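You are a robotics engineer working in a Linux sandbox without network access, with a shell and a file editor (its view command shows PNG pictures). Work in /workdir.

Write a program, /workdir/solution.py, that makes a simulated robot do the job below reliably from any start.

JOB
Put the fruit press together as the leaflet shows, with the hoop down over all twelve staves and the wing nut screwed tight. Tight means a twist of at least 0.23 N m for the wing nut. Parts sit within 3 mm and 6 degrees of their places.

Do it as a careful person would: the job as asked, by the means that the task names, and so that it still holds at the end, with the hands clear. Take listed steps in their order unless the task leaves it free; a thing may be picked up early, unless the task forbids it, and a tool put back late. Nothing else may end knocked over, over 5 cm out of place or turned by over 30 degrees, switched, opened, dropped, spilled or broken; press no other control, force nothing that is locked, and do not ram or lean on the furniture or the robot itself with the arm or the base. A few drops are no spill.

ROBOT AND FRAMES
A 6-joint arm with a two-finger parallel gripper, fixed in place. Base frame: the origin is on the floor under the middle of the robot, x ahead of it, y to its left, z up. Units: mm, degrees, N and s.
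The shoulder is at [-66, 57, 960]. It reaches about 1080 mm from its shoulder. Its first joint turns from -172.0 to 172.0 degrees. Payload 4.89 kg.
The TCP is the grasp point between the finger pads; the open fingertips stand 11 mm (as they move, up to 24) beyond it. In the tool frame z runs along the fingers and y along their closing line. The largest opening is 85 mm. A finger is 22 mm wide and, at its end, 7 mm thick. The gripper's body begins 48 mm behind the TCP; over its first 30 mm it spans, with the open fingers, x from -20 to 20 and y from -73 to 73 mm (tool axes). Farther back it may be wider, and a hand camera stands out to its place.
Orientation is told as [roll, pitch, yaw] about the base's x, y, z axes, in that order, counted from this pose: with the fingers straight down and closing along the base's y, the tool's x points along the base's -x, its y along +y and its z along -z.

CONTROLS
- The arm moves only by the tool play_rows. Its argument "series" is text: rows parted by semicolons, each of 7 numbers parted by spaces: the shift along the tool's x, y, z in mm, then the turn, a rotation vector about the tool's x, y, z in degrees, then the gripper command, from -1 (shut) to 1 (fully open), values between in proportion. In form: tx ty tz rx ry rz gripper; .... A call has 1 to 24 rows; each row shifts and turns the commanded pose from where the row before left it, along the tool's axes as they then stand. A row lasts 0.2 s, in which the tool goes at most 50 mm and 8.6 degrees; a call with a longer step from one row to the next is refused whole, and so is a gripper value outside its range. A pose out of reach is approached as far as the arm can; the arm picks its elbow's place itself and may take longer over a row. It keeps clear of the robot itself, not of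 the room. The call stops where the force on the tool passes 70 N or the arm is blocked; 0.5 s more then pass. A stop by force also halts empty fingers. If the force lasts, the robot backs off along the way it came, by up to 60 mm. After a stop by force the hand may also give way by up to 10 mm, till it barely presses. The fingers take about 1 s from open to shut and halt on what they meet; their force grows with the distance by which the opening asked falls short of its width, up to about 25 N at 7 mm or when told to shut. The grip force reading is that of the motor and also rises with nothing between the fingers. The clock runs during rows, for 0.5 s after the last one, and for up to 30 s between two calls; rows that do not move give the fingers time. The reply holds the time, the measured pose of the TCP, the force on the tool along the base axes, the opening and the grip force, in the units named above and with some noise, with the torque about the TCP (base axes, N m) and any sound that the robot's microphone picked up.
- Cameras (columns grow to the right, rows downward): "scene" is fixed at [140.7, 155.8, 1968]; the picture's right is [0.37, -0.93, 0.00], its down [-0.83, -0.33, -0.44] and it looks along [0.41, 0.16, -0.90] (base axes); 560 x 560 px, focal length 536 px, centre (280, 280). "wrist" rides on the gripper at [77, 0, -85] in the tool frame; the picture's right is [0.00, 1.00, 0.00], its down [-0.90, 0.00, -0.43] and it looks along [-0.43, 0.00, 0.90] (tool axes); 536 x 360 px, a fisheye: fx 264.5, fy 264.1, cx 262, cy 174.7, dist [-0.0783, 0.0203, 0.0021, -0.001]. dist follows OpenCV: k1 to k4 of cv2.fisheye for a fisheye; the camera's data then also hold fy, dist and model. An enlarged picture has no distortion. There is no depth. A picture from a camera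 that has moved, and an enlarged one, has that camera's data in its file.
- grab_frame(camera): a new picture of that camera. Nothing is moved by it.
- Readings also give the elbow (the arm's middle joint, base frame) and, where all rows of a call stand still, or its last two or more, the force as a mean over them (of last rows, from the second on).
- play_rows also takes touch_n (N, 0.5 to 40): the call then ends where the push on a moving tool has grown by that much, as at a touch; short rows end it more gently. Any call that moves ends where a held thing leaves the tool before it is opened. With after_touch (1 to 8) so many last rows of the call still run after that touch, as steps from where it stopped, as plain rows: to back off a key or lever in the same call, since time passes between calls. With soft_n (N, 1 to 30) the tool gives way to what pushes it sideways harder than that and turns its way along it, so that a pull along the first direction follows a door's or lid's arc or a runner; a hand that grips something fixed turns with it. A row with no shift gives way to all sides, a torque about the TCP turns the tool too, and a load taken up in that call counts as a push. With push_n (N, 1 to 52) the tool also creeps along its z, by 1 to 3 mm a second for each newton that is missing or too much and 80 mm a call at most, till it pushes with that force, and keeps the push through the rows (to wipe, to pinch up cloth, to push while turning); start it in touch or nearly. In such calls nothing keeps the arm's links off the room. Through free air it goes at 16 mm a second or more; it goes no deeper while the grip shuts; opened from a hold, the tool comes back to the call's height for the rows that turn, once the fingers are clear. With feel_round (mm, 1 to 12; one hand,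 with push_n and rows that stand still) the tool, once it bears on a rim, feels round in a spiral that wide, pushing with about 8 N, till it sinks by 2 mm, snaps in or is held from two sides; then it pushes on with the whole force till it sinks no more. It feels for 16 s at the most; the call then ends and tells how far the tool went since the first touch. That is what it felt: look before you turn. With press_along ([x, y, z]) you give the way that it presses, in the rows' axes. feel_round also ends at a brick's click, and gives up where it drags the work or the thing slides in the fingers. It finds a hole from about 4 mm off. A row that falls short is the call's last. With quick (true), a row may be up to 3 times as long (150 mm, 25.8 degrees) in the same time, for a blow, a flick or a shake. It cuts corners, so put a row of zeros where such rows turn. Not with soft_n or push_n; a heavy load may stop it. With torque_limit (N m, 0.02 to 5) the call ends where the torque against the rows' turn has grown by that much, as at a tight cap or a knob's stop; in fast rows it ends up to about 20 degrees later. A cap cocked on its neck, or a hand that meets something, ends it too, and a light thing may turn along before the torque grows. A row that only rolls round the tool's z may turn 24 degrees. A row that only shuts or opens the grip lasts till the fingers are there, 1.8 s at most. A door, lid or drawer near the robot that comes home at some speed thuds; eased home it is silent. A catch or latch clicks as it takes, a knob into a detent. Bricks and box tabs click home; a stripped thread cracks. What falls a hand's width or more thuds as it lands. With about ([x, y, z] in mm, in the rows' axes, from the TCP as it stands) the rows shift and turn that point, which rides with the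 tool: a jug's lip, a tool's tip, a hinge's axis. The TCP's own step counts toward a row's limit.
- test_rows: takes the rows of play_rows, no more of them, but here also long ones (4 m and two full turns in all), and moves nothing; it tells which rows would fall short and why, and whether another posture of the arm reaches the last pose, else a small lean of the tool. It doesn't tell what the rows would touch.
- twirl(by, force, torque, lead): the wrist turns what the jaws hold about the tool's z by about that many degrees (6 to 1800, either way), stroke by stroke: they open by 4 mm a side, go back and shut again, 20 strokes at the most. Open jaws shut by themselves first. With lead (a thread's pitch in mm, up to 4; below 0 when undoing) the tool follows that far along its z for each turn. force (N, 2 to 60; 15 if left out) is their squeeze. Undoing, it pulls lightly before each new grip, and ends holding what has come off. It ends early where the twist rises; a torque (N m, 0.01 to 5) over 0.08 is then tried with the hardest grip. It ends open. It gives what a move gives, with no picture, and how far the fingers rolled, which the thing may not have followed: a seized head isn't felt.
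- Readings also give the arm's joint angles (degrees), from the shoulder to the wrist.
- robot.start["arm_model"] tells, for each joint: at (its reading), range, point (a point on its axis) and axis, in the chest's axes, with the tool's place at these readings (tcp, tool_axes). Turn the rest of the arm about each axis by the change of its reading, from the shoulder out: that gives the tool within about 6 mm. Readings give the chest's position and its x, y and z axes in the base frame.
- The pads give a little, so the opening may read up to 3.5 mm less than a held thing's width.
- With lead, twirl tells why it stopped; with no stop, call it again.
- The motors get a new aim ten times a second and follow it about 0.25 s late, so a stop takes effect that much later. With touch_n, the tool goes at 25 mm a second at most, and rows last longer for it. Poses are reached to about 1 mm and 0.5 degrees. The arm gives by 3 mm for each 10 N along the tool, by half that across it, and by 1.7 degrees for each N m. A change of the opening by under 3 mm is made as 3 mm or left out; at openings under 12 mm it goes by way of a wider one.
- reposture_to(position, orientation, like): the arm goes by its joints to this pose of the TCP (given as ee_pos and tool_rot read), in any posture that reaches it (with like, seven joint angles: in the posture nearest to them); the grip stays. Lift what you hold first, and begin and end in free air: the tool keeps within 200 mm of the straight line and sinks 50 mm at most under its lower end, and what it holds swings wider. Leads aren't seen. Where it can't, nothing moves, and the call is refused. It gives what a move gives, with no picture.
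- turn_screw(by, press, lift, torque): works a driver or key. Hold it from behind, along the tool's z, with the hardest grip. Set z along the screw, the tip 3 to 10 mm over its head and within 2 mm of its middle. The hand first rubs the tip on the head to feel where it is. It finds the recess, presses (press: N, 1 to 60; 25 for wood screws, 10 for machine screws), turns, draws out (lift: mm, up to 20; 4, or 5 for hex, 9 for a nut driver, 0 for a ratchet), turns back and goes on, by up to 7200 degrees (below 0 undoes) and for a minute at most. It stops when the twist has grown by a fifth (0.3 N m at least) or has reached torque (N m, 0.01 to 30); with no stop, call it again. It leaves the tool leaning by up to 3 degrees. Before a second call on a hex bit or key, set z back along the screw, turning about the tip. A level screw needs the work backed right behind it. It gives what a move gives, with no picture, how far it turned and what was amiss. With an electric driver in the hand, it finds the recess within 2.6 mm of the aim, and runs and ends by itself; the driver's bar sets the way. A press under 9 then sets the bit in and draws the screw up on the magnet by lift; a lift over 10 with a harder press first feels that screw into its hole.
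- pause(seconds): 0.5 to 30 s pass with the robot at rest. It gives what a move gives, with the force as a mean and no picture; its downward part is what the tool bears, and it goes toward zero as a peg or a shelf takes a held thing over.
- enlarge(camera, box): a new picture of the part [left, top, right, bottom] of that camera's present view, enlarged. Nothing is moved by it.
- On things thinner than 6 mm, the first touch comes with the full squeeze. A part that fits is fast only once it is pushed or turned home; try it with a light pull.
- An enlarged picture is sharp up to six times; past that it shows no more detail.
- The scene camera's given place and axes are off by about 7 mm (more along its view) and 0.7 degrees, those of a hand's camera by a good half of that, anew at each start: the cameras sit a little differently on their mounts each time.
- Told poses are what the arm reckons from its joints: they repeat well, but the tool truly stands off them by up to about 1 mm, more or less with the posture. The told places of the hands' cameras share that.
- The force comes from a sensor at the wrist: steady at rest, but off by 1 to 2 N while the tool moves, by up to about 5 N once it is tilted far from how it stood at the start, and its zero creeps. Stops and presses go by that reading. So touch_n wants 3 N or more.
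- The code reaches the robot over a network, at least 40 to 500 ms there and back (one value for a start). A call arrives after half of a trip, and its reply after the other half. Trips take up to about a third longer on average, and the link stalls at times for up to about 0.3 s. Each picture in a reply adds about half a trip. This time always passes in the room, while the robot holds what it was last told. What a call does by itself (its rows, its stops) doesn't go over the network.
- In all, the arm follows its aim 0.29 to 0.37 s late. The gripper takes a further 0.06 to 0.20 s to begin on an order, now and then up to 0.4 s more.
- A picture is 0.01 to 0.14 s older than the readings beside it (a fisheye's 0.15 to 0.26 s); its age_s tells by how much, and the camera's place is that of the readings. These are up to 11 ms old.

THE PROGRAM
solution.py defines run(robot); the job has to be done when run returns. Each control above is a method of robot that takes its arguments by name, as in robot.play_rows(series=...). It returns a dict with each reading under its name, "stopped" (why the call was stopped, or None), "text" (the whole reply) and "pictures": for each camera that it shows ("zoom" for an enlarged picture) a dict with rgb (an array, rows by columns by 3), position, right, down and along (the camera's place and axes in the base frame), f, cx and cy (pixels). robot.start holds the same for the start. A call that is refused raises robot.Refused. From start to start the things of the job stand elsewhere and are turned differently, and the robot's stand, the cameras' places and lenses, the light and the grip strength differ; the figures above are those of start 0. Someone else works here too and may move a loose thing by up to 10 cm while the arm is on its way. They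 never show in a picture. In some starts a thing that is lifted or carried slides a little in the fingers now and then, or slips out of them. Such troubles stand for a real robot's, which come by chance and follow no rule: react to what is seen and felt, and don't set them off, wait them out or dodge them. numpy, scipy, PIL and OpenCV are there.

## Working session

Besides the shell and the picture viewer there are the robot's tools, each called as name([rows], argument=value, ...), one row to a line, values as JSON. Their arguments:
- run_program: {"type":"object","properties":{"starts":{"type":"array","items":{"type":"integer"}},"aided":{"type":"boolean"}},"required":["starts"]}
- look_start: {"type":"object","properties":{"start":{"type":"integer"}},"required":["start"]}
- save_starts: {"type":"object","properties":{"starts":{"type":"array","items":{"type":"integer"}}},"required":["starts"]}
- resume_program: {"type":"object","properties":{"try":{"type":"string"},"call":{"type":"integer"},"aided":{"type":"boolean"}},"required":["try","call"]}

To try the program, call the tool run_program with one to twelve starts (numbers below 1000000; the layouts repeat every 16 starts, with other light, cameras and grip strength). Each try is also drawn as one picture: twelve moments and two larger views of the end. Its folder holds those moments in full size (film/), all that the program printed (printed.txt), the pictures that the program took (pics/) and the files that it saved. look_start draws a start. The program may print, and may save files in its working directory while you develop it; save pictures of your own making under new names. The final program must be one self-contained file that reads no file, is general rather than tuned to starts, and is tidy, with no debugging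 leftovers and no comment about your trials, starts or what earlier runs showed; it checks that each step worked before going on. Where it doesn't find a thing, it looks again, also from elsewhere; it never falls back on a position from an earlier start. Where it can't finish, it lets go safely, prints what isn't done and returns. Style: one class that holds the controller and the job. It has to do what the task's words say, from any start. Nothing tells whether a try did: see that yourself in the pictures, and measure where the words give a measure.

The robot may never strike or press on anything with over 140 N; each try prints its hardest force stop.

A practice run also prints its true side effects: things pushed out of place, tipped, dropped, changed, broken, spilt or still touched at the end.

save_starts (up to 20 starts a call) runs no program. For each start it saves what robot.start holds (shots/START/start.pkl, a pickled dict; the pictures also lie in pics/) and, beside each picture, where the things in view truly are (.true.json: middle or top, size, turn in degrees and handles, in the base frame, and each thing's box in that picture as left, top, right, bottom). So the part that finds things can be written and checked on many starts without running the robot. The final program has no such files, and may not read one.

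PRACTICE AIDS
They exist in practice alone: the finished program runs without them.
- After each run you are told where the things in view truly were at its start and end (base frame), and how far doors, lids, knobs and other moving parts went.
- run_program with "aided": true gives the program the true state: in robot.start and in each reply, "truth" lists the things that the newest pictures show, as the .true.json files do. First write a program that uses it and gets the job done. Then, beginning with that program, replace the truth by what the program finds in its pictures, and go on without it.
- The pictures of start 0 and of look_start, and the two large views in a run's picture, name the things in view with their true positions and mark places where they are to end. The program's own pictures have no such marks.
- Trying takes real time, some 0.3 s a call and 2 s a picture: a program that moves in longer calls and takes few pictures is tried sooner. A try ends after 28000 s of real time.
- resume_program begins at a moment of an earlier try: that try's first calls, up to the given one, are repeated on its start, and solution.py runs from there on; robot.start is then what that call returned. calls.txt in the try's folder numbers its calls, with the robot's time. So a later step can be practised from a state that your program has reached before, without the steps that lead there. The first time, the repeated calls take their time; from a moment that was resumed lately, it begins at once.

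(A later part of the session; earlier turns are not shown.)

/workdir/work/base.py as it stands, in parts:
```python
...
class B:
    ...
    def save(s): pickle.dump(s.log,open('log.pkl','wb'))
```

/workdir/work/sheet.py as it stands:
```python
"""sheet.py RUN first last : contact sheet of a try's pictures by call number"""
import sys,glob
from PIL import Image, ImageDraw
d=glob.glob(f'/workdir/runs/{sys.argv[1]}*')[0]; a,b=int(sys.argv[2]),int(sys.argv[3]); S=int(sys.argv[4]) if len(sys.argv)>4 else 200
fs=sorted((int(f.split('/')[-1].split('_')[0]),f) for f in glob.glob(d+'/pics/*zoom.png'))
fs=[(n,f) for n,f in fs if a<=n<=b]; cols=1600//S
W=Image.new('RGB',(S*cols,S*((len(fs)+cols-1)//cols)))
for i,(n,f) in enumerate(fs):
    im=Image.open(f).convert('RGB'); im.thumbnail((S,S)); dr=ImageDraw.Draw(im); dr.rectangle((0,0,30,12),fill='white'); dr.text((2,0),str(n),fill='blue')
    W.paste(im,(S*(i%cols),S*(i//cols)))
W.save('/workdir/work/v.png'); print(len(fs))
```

View /workdir/work/v_pair.png

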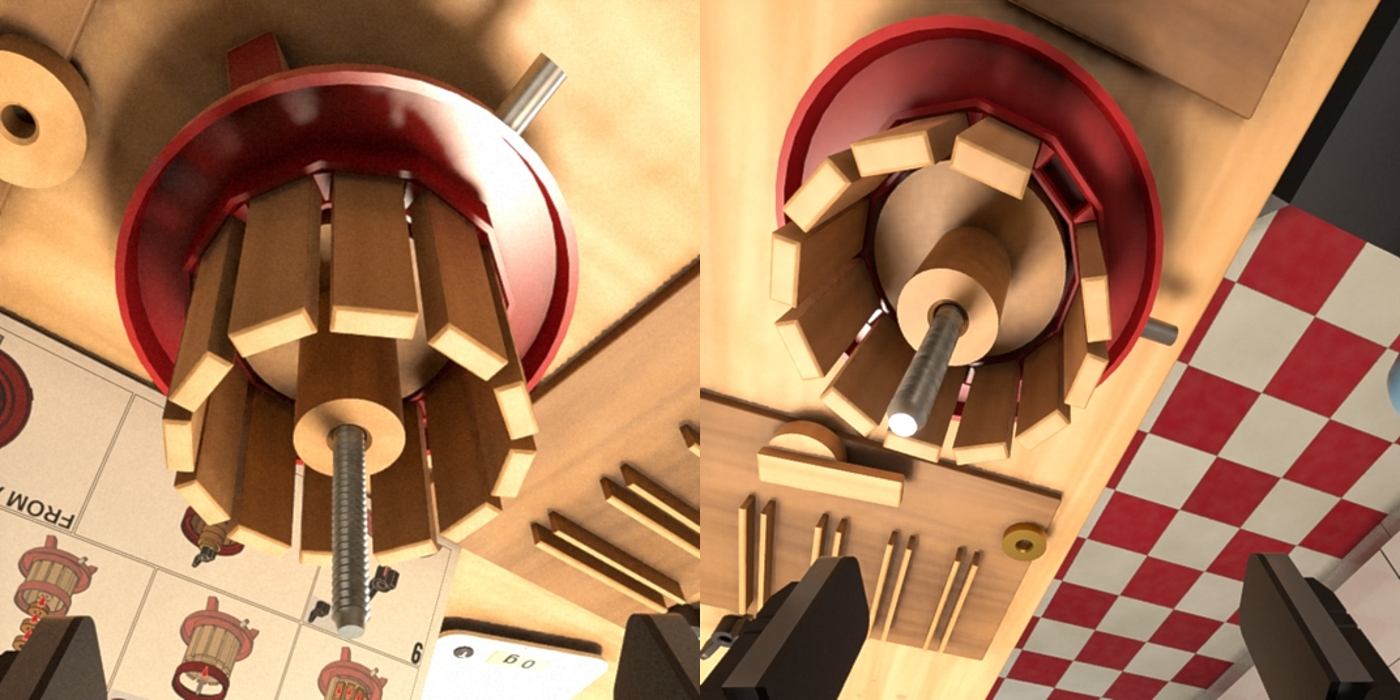

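View /workdir/work/v567.png

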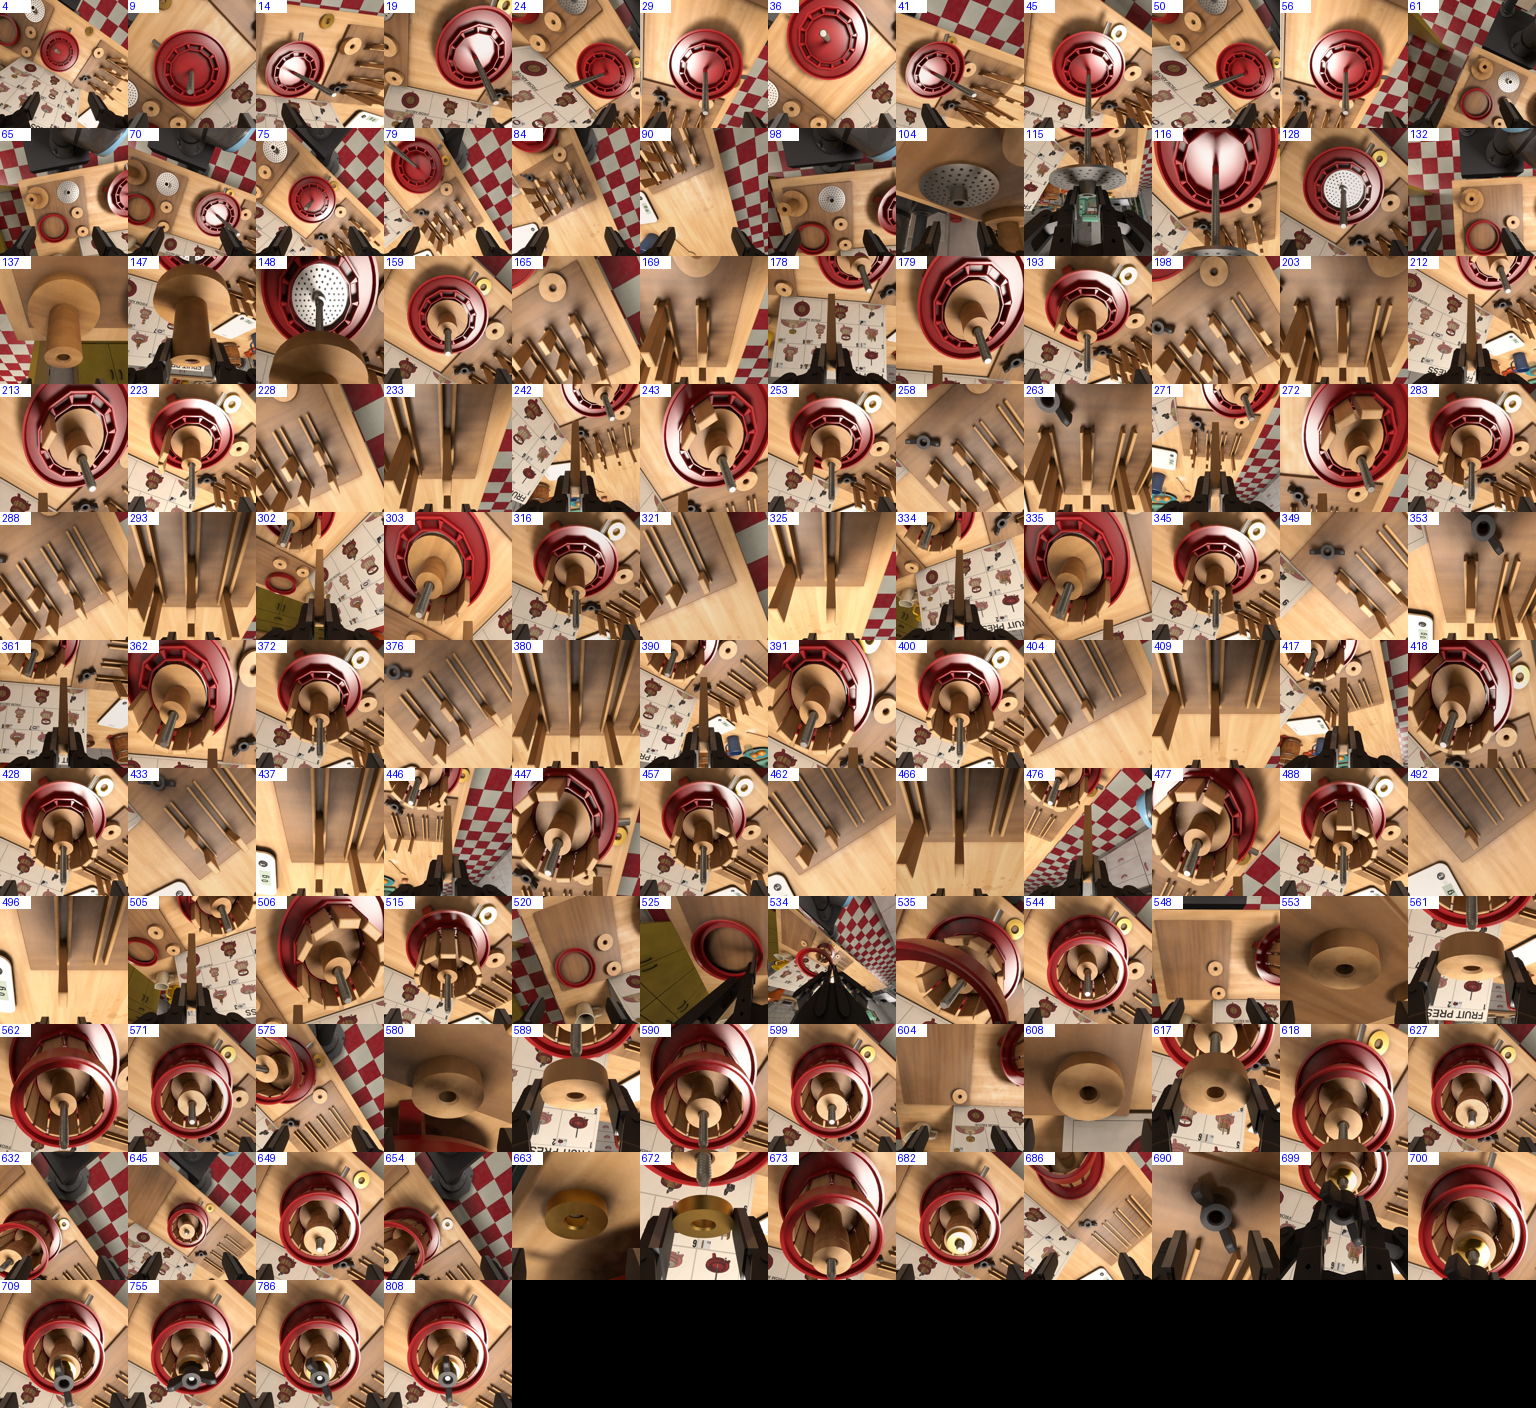

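View /workdir/work/v558.png

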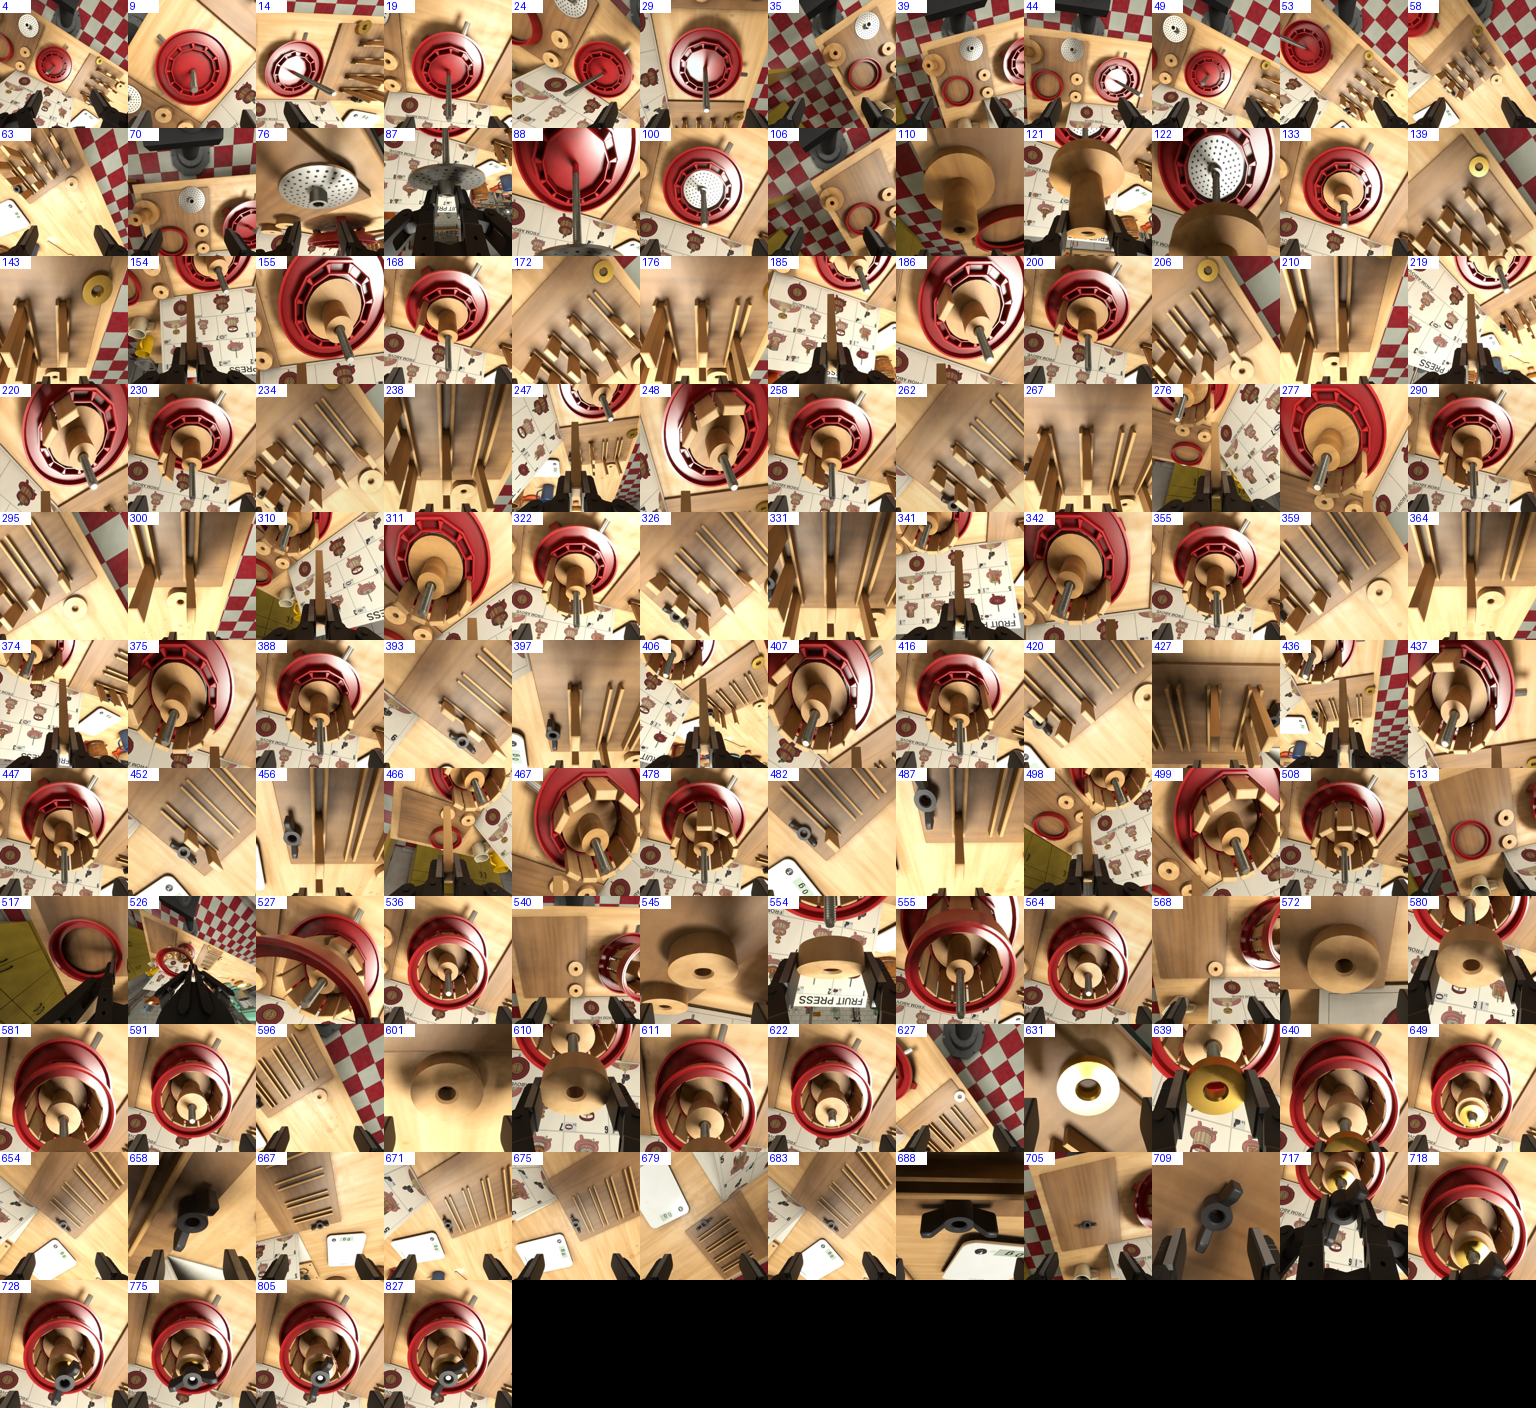

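```bash
cd /workdir/work; for s in 559 560 561 563 564 566; do python sheet.py 055_start$s 0 900 100 >/dev/null; cp v.png v$s.png; done
python - <<'E'
from PIL import Image
for name,ss in (('va',(559,560)),('vb',(561,563)),('vc',(564,566))):
    ims=[Image.open(f'v{s}.png') for s in ss]
    W=Image.new('RGB',(1600,sum(i.height+20 for i in ims)),'white');y=0
    for i in ims: W.paste(i,(0,y)); y+=i.height+20
    W.save(name+'.png')
E
cd ..; grep -n -i "start [0-9]\|trial\|earlier run\|debug\|TODO\|aided\|truth\|pickle\|open(" solution.py; grep -n "print(" solution.py; grep -n "^class \|^def run\|^import\|^from" solution.py; cmp solution.py runs/055_start567/solution.py && echo "same as the file that ran"; grep -n -i "TIGHT\b\|0\.45" solution.py | head
```

```text
1882:            print("The press is assembled and its wing nut is tight.")
1885:            print(f"Stopped: {trouble}. Not done: {', '.join(undone)}.")
10:from contextlib import suppress
11:from functools import lru_cache, partial
12:from itertools import combinations, islice, product
13:from types import SimpleNamespace
15:import cv2
16:import numpy as np
17:from scipy.ndimage import maximum_filter
18:from scipy.spatial.transform import Rotation
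949:class Stuck(Exception):
953:class Slipped(Exception):
957:class FruitPress:
1889:def run(robot):
same as the file that ran
944:TIGHT = 0.45
1357:        return rack if score > 0.45 else None
1818:        it got tight within this span."""
1820:            lack = TIGHT - (self.moment[2] - idle)
1829:        """Screws the nut down and twists it tight."""
1844:            tight = False
1846:                tight = self.twist(idle, first_turn + 90)
1857:            if tight and self.rise(step, nut) < -5.5:
1859:        raise Stuck("the wing nut did not get tight")
1882:            print("The press is assembled and its wing nut is tight.")
```

View /workdir/work/va.png

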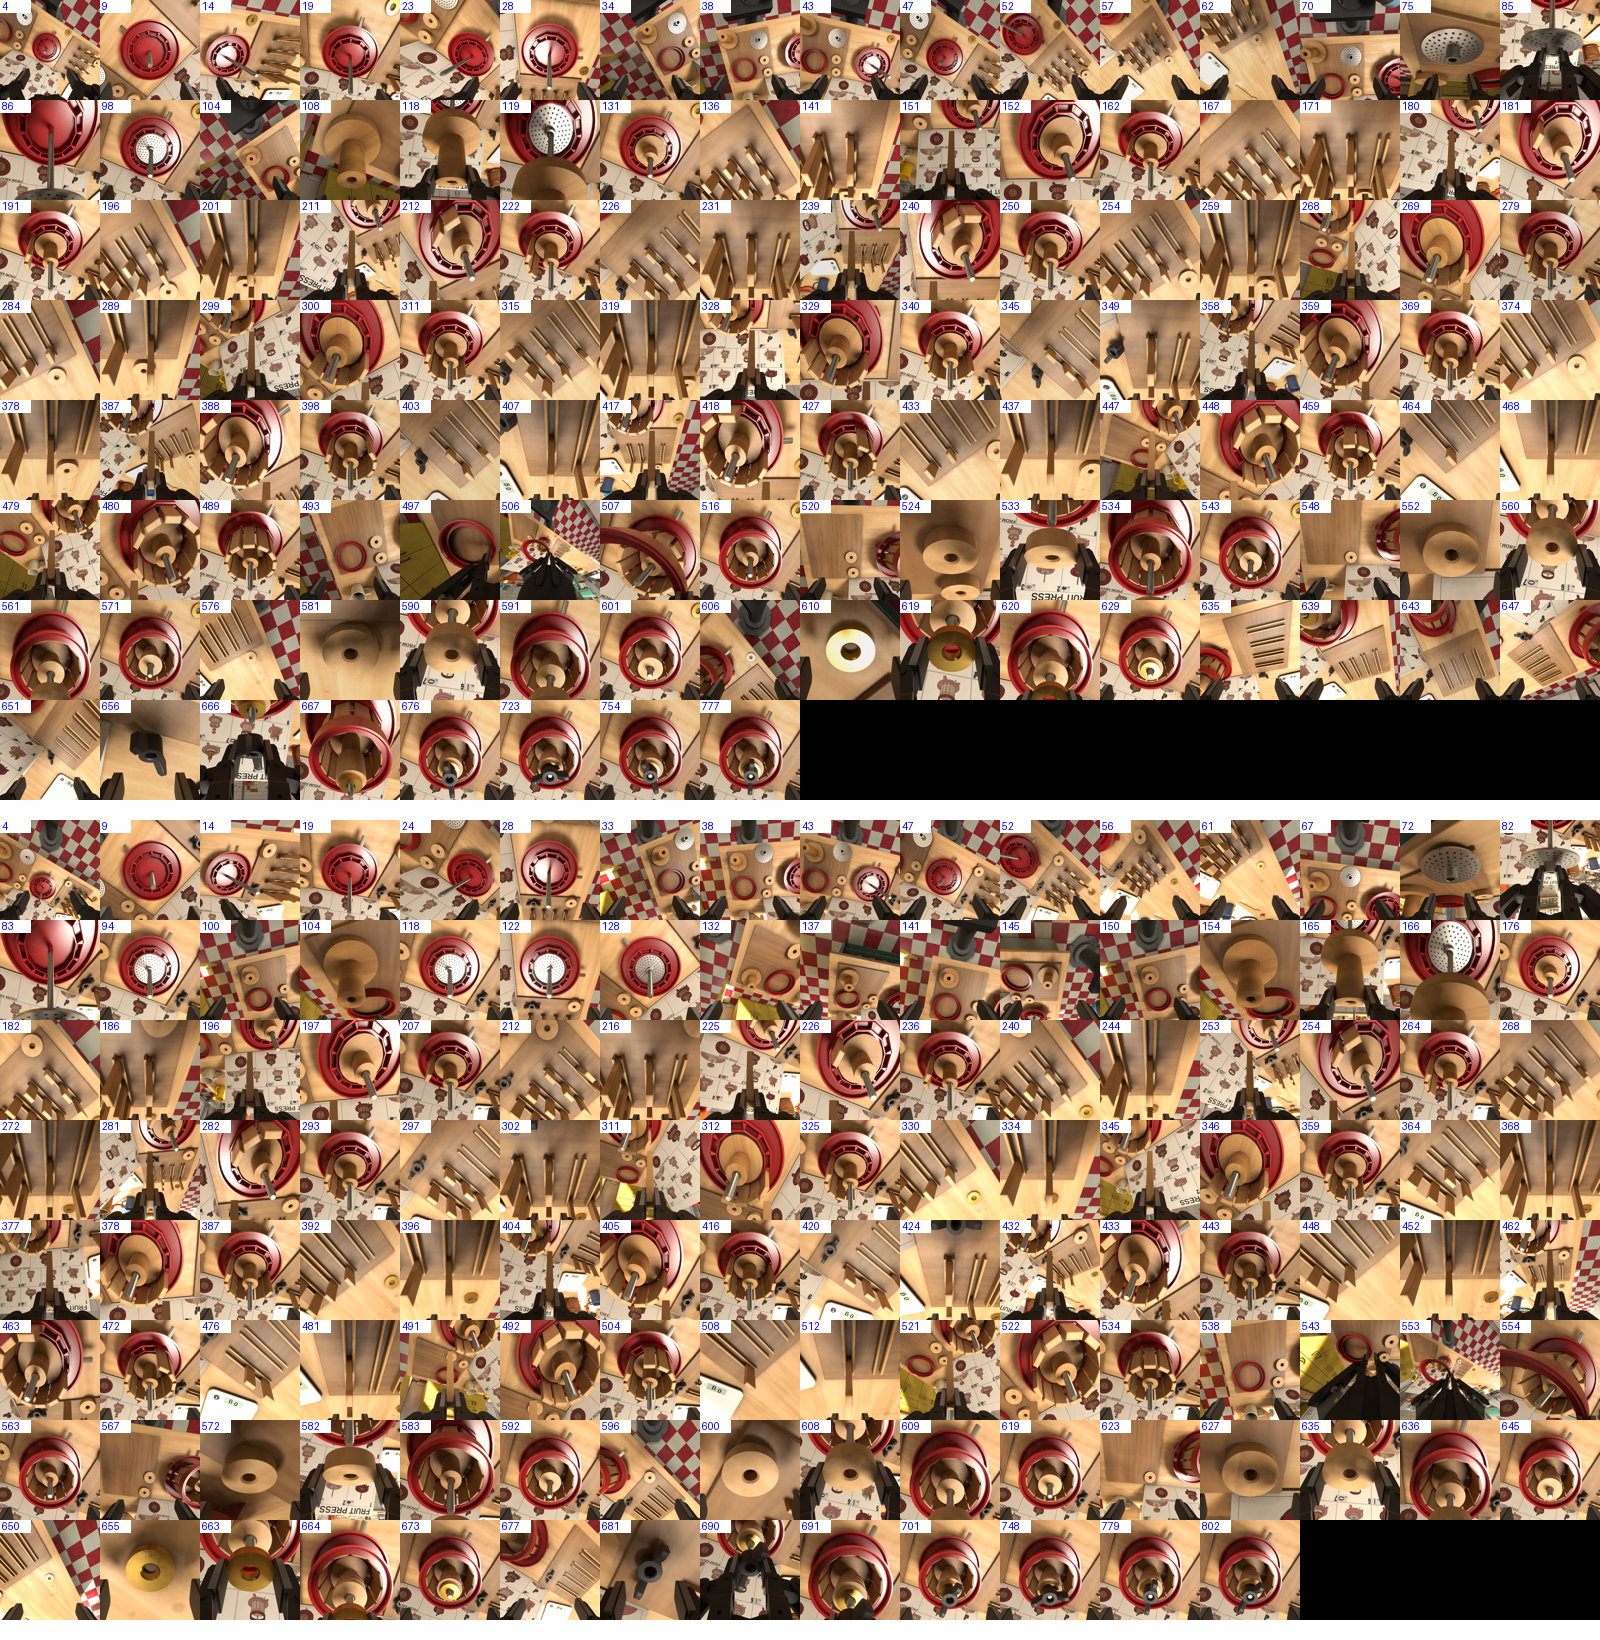

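View /workdir/work/vb.png

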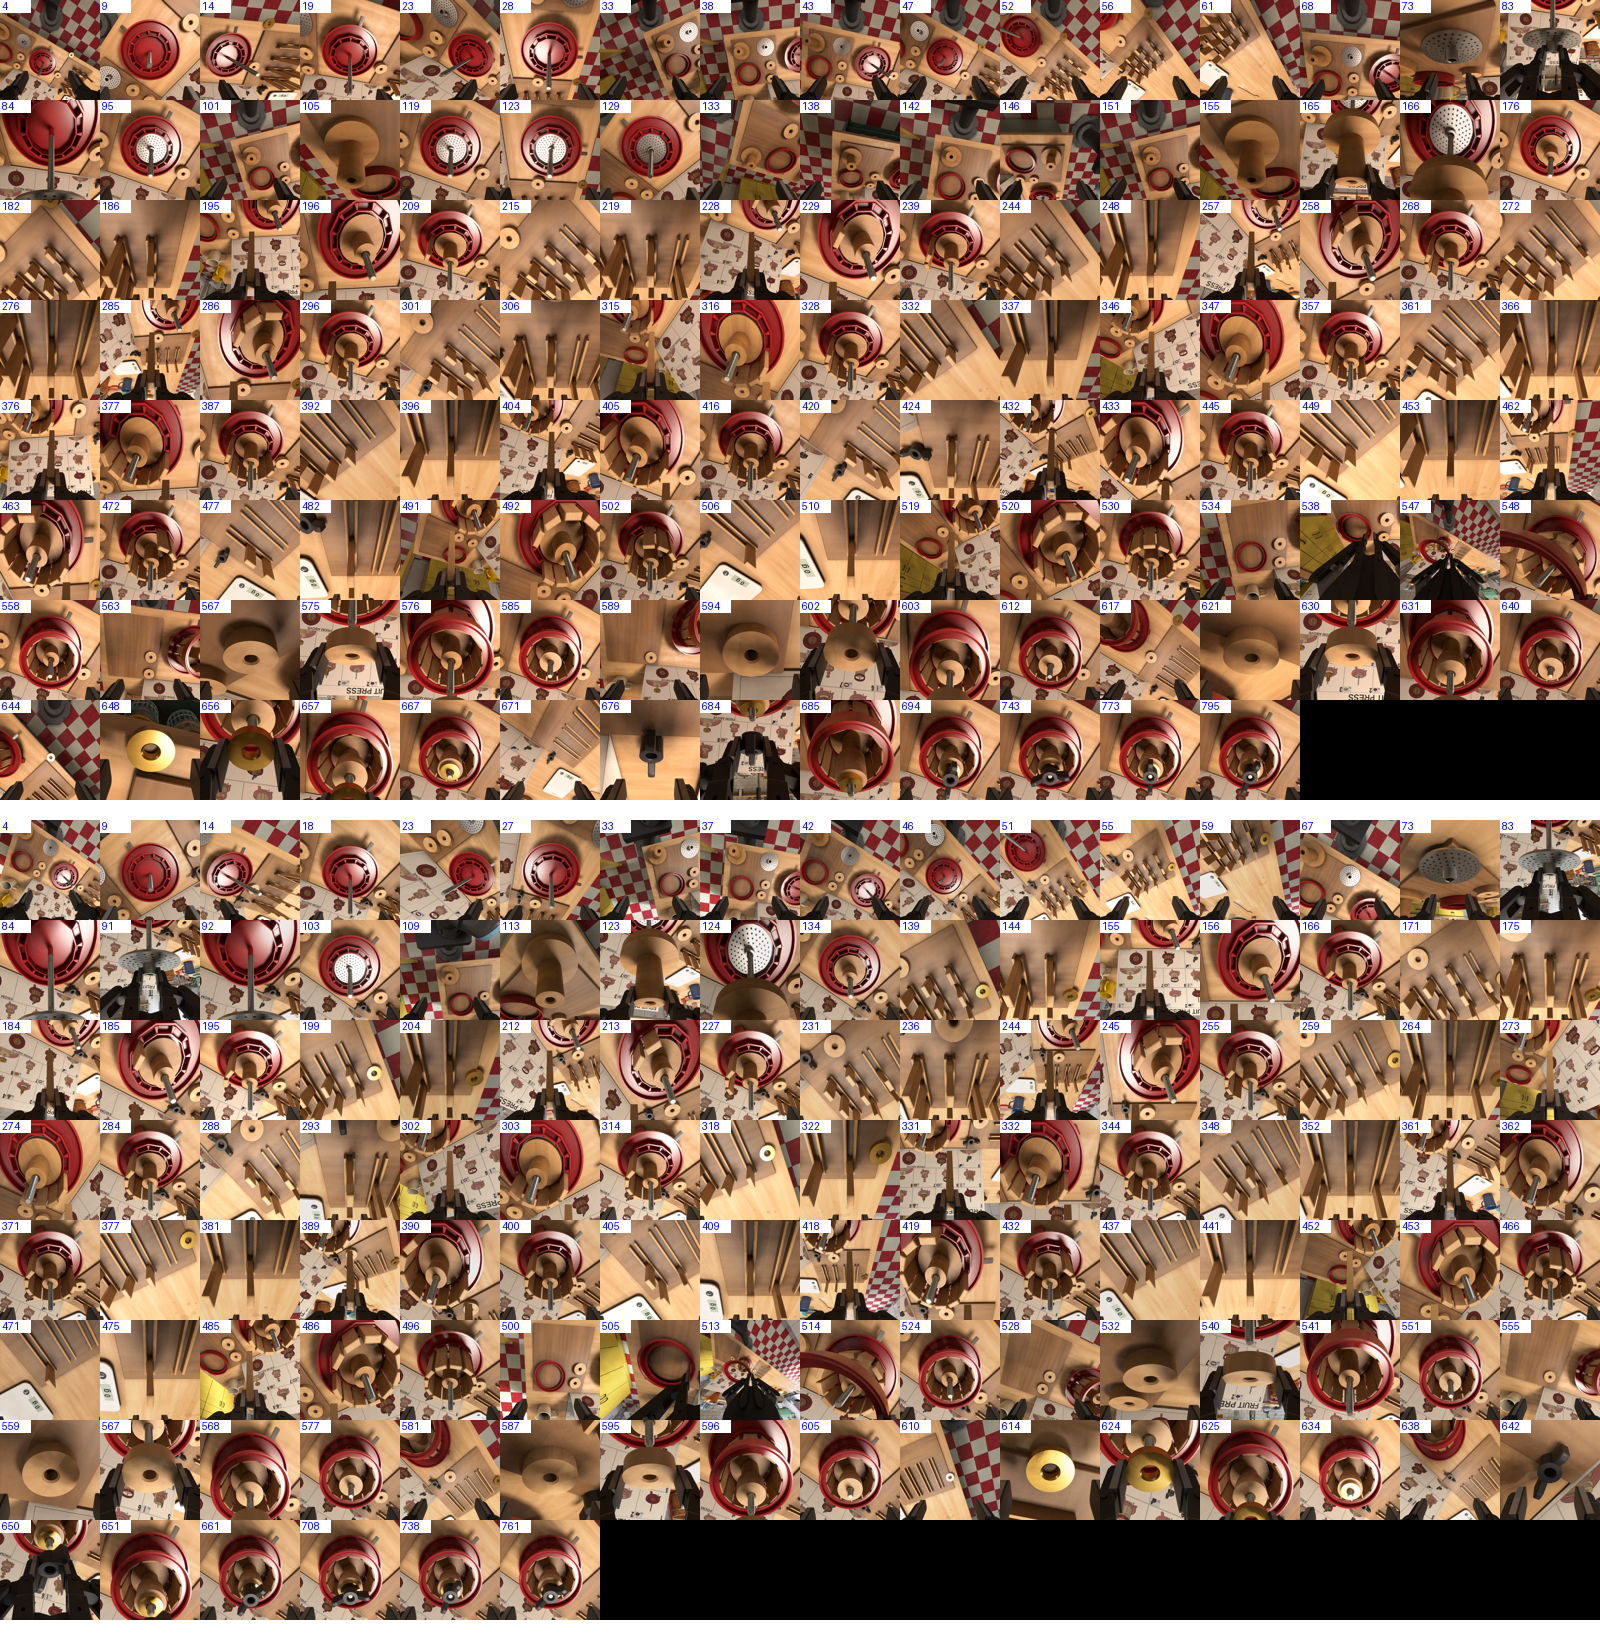

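View /workdir/work/vc.png

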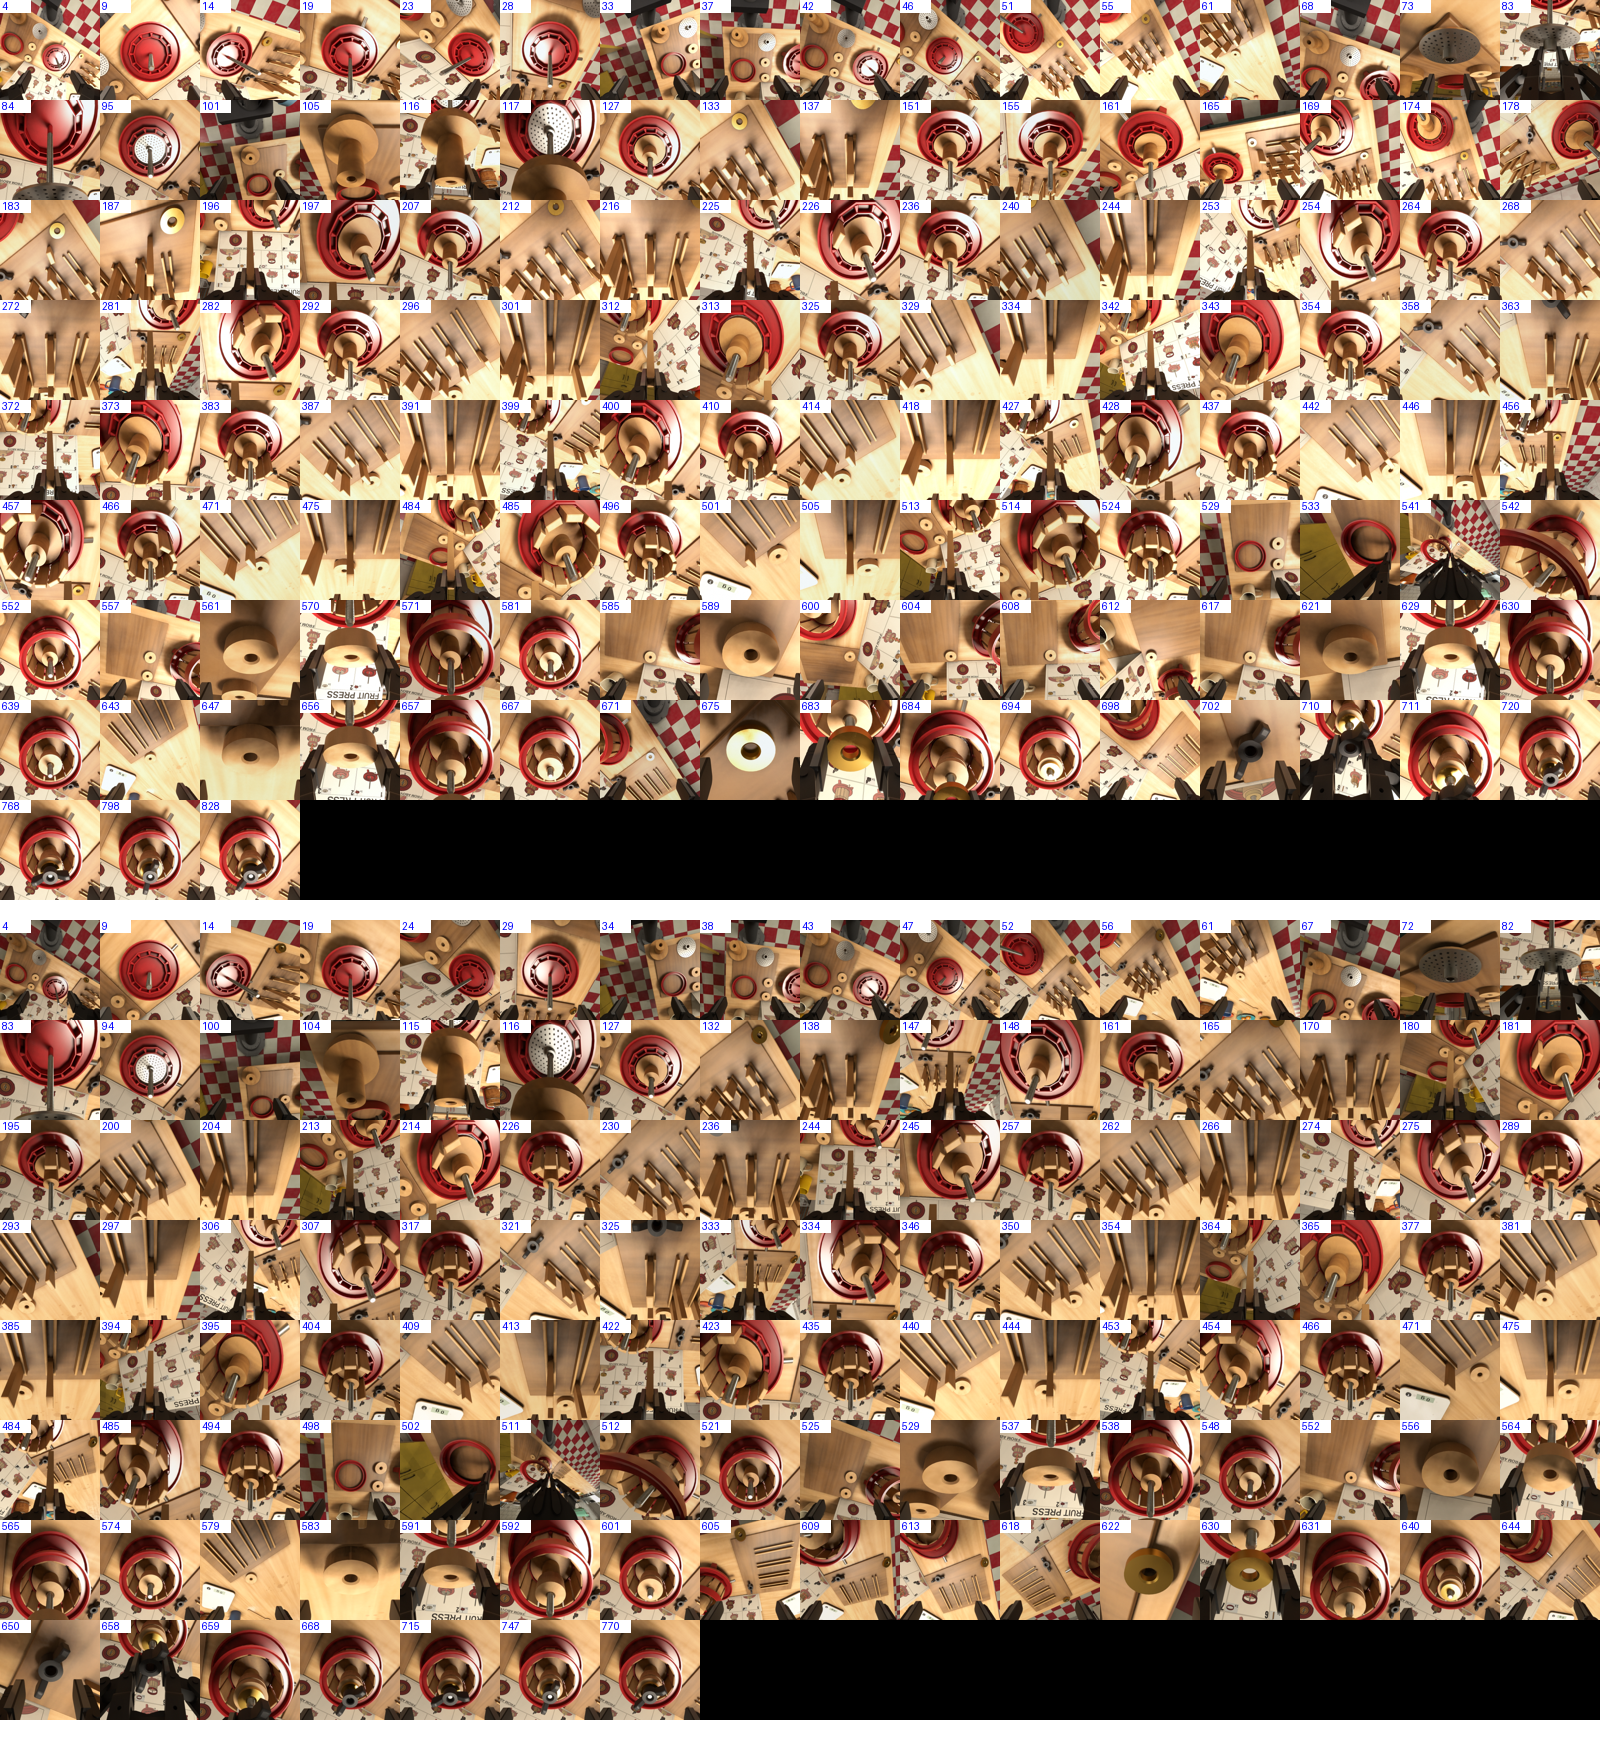

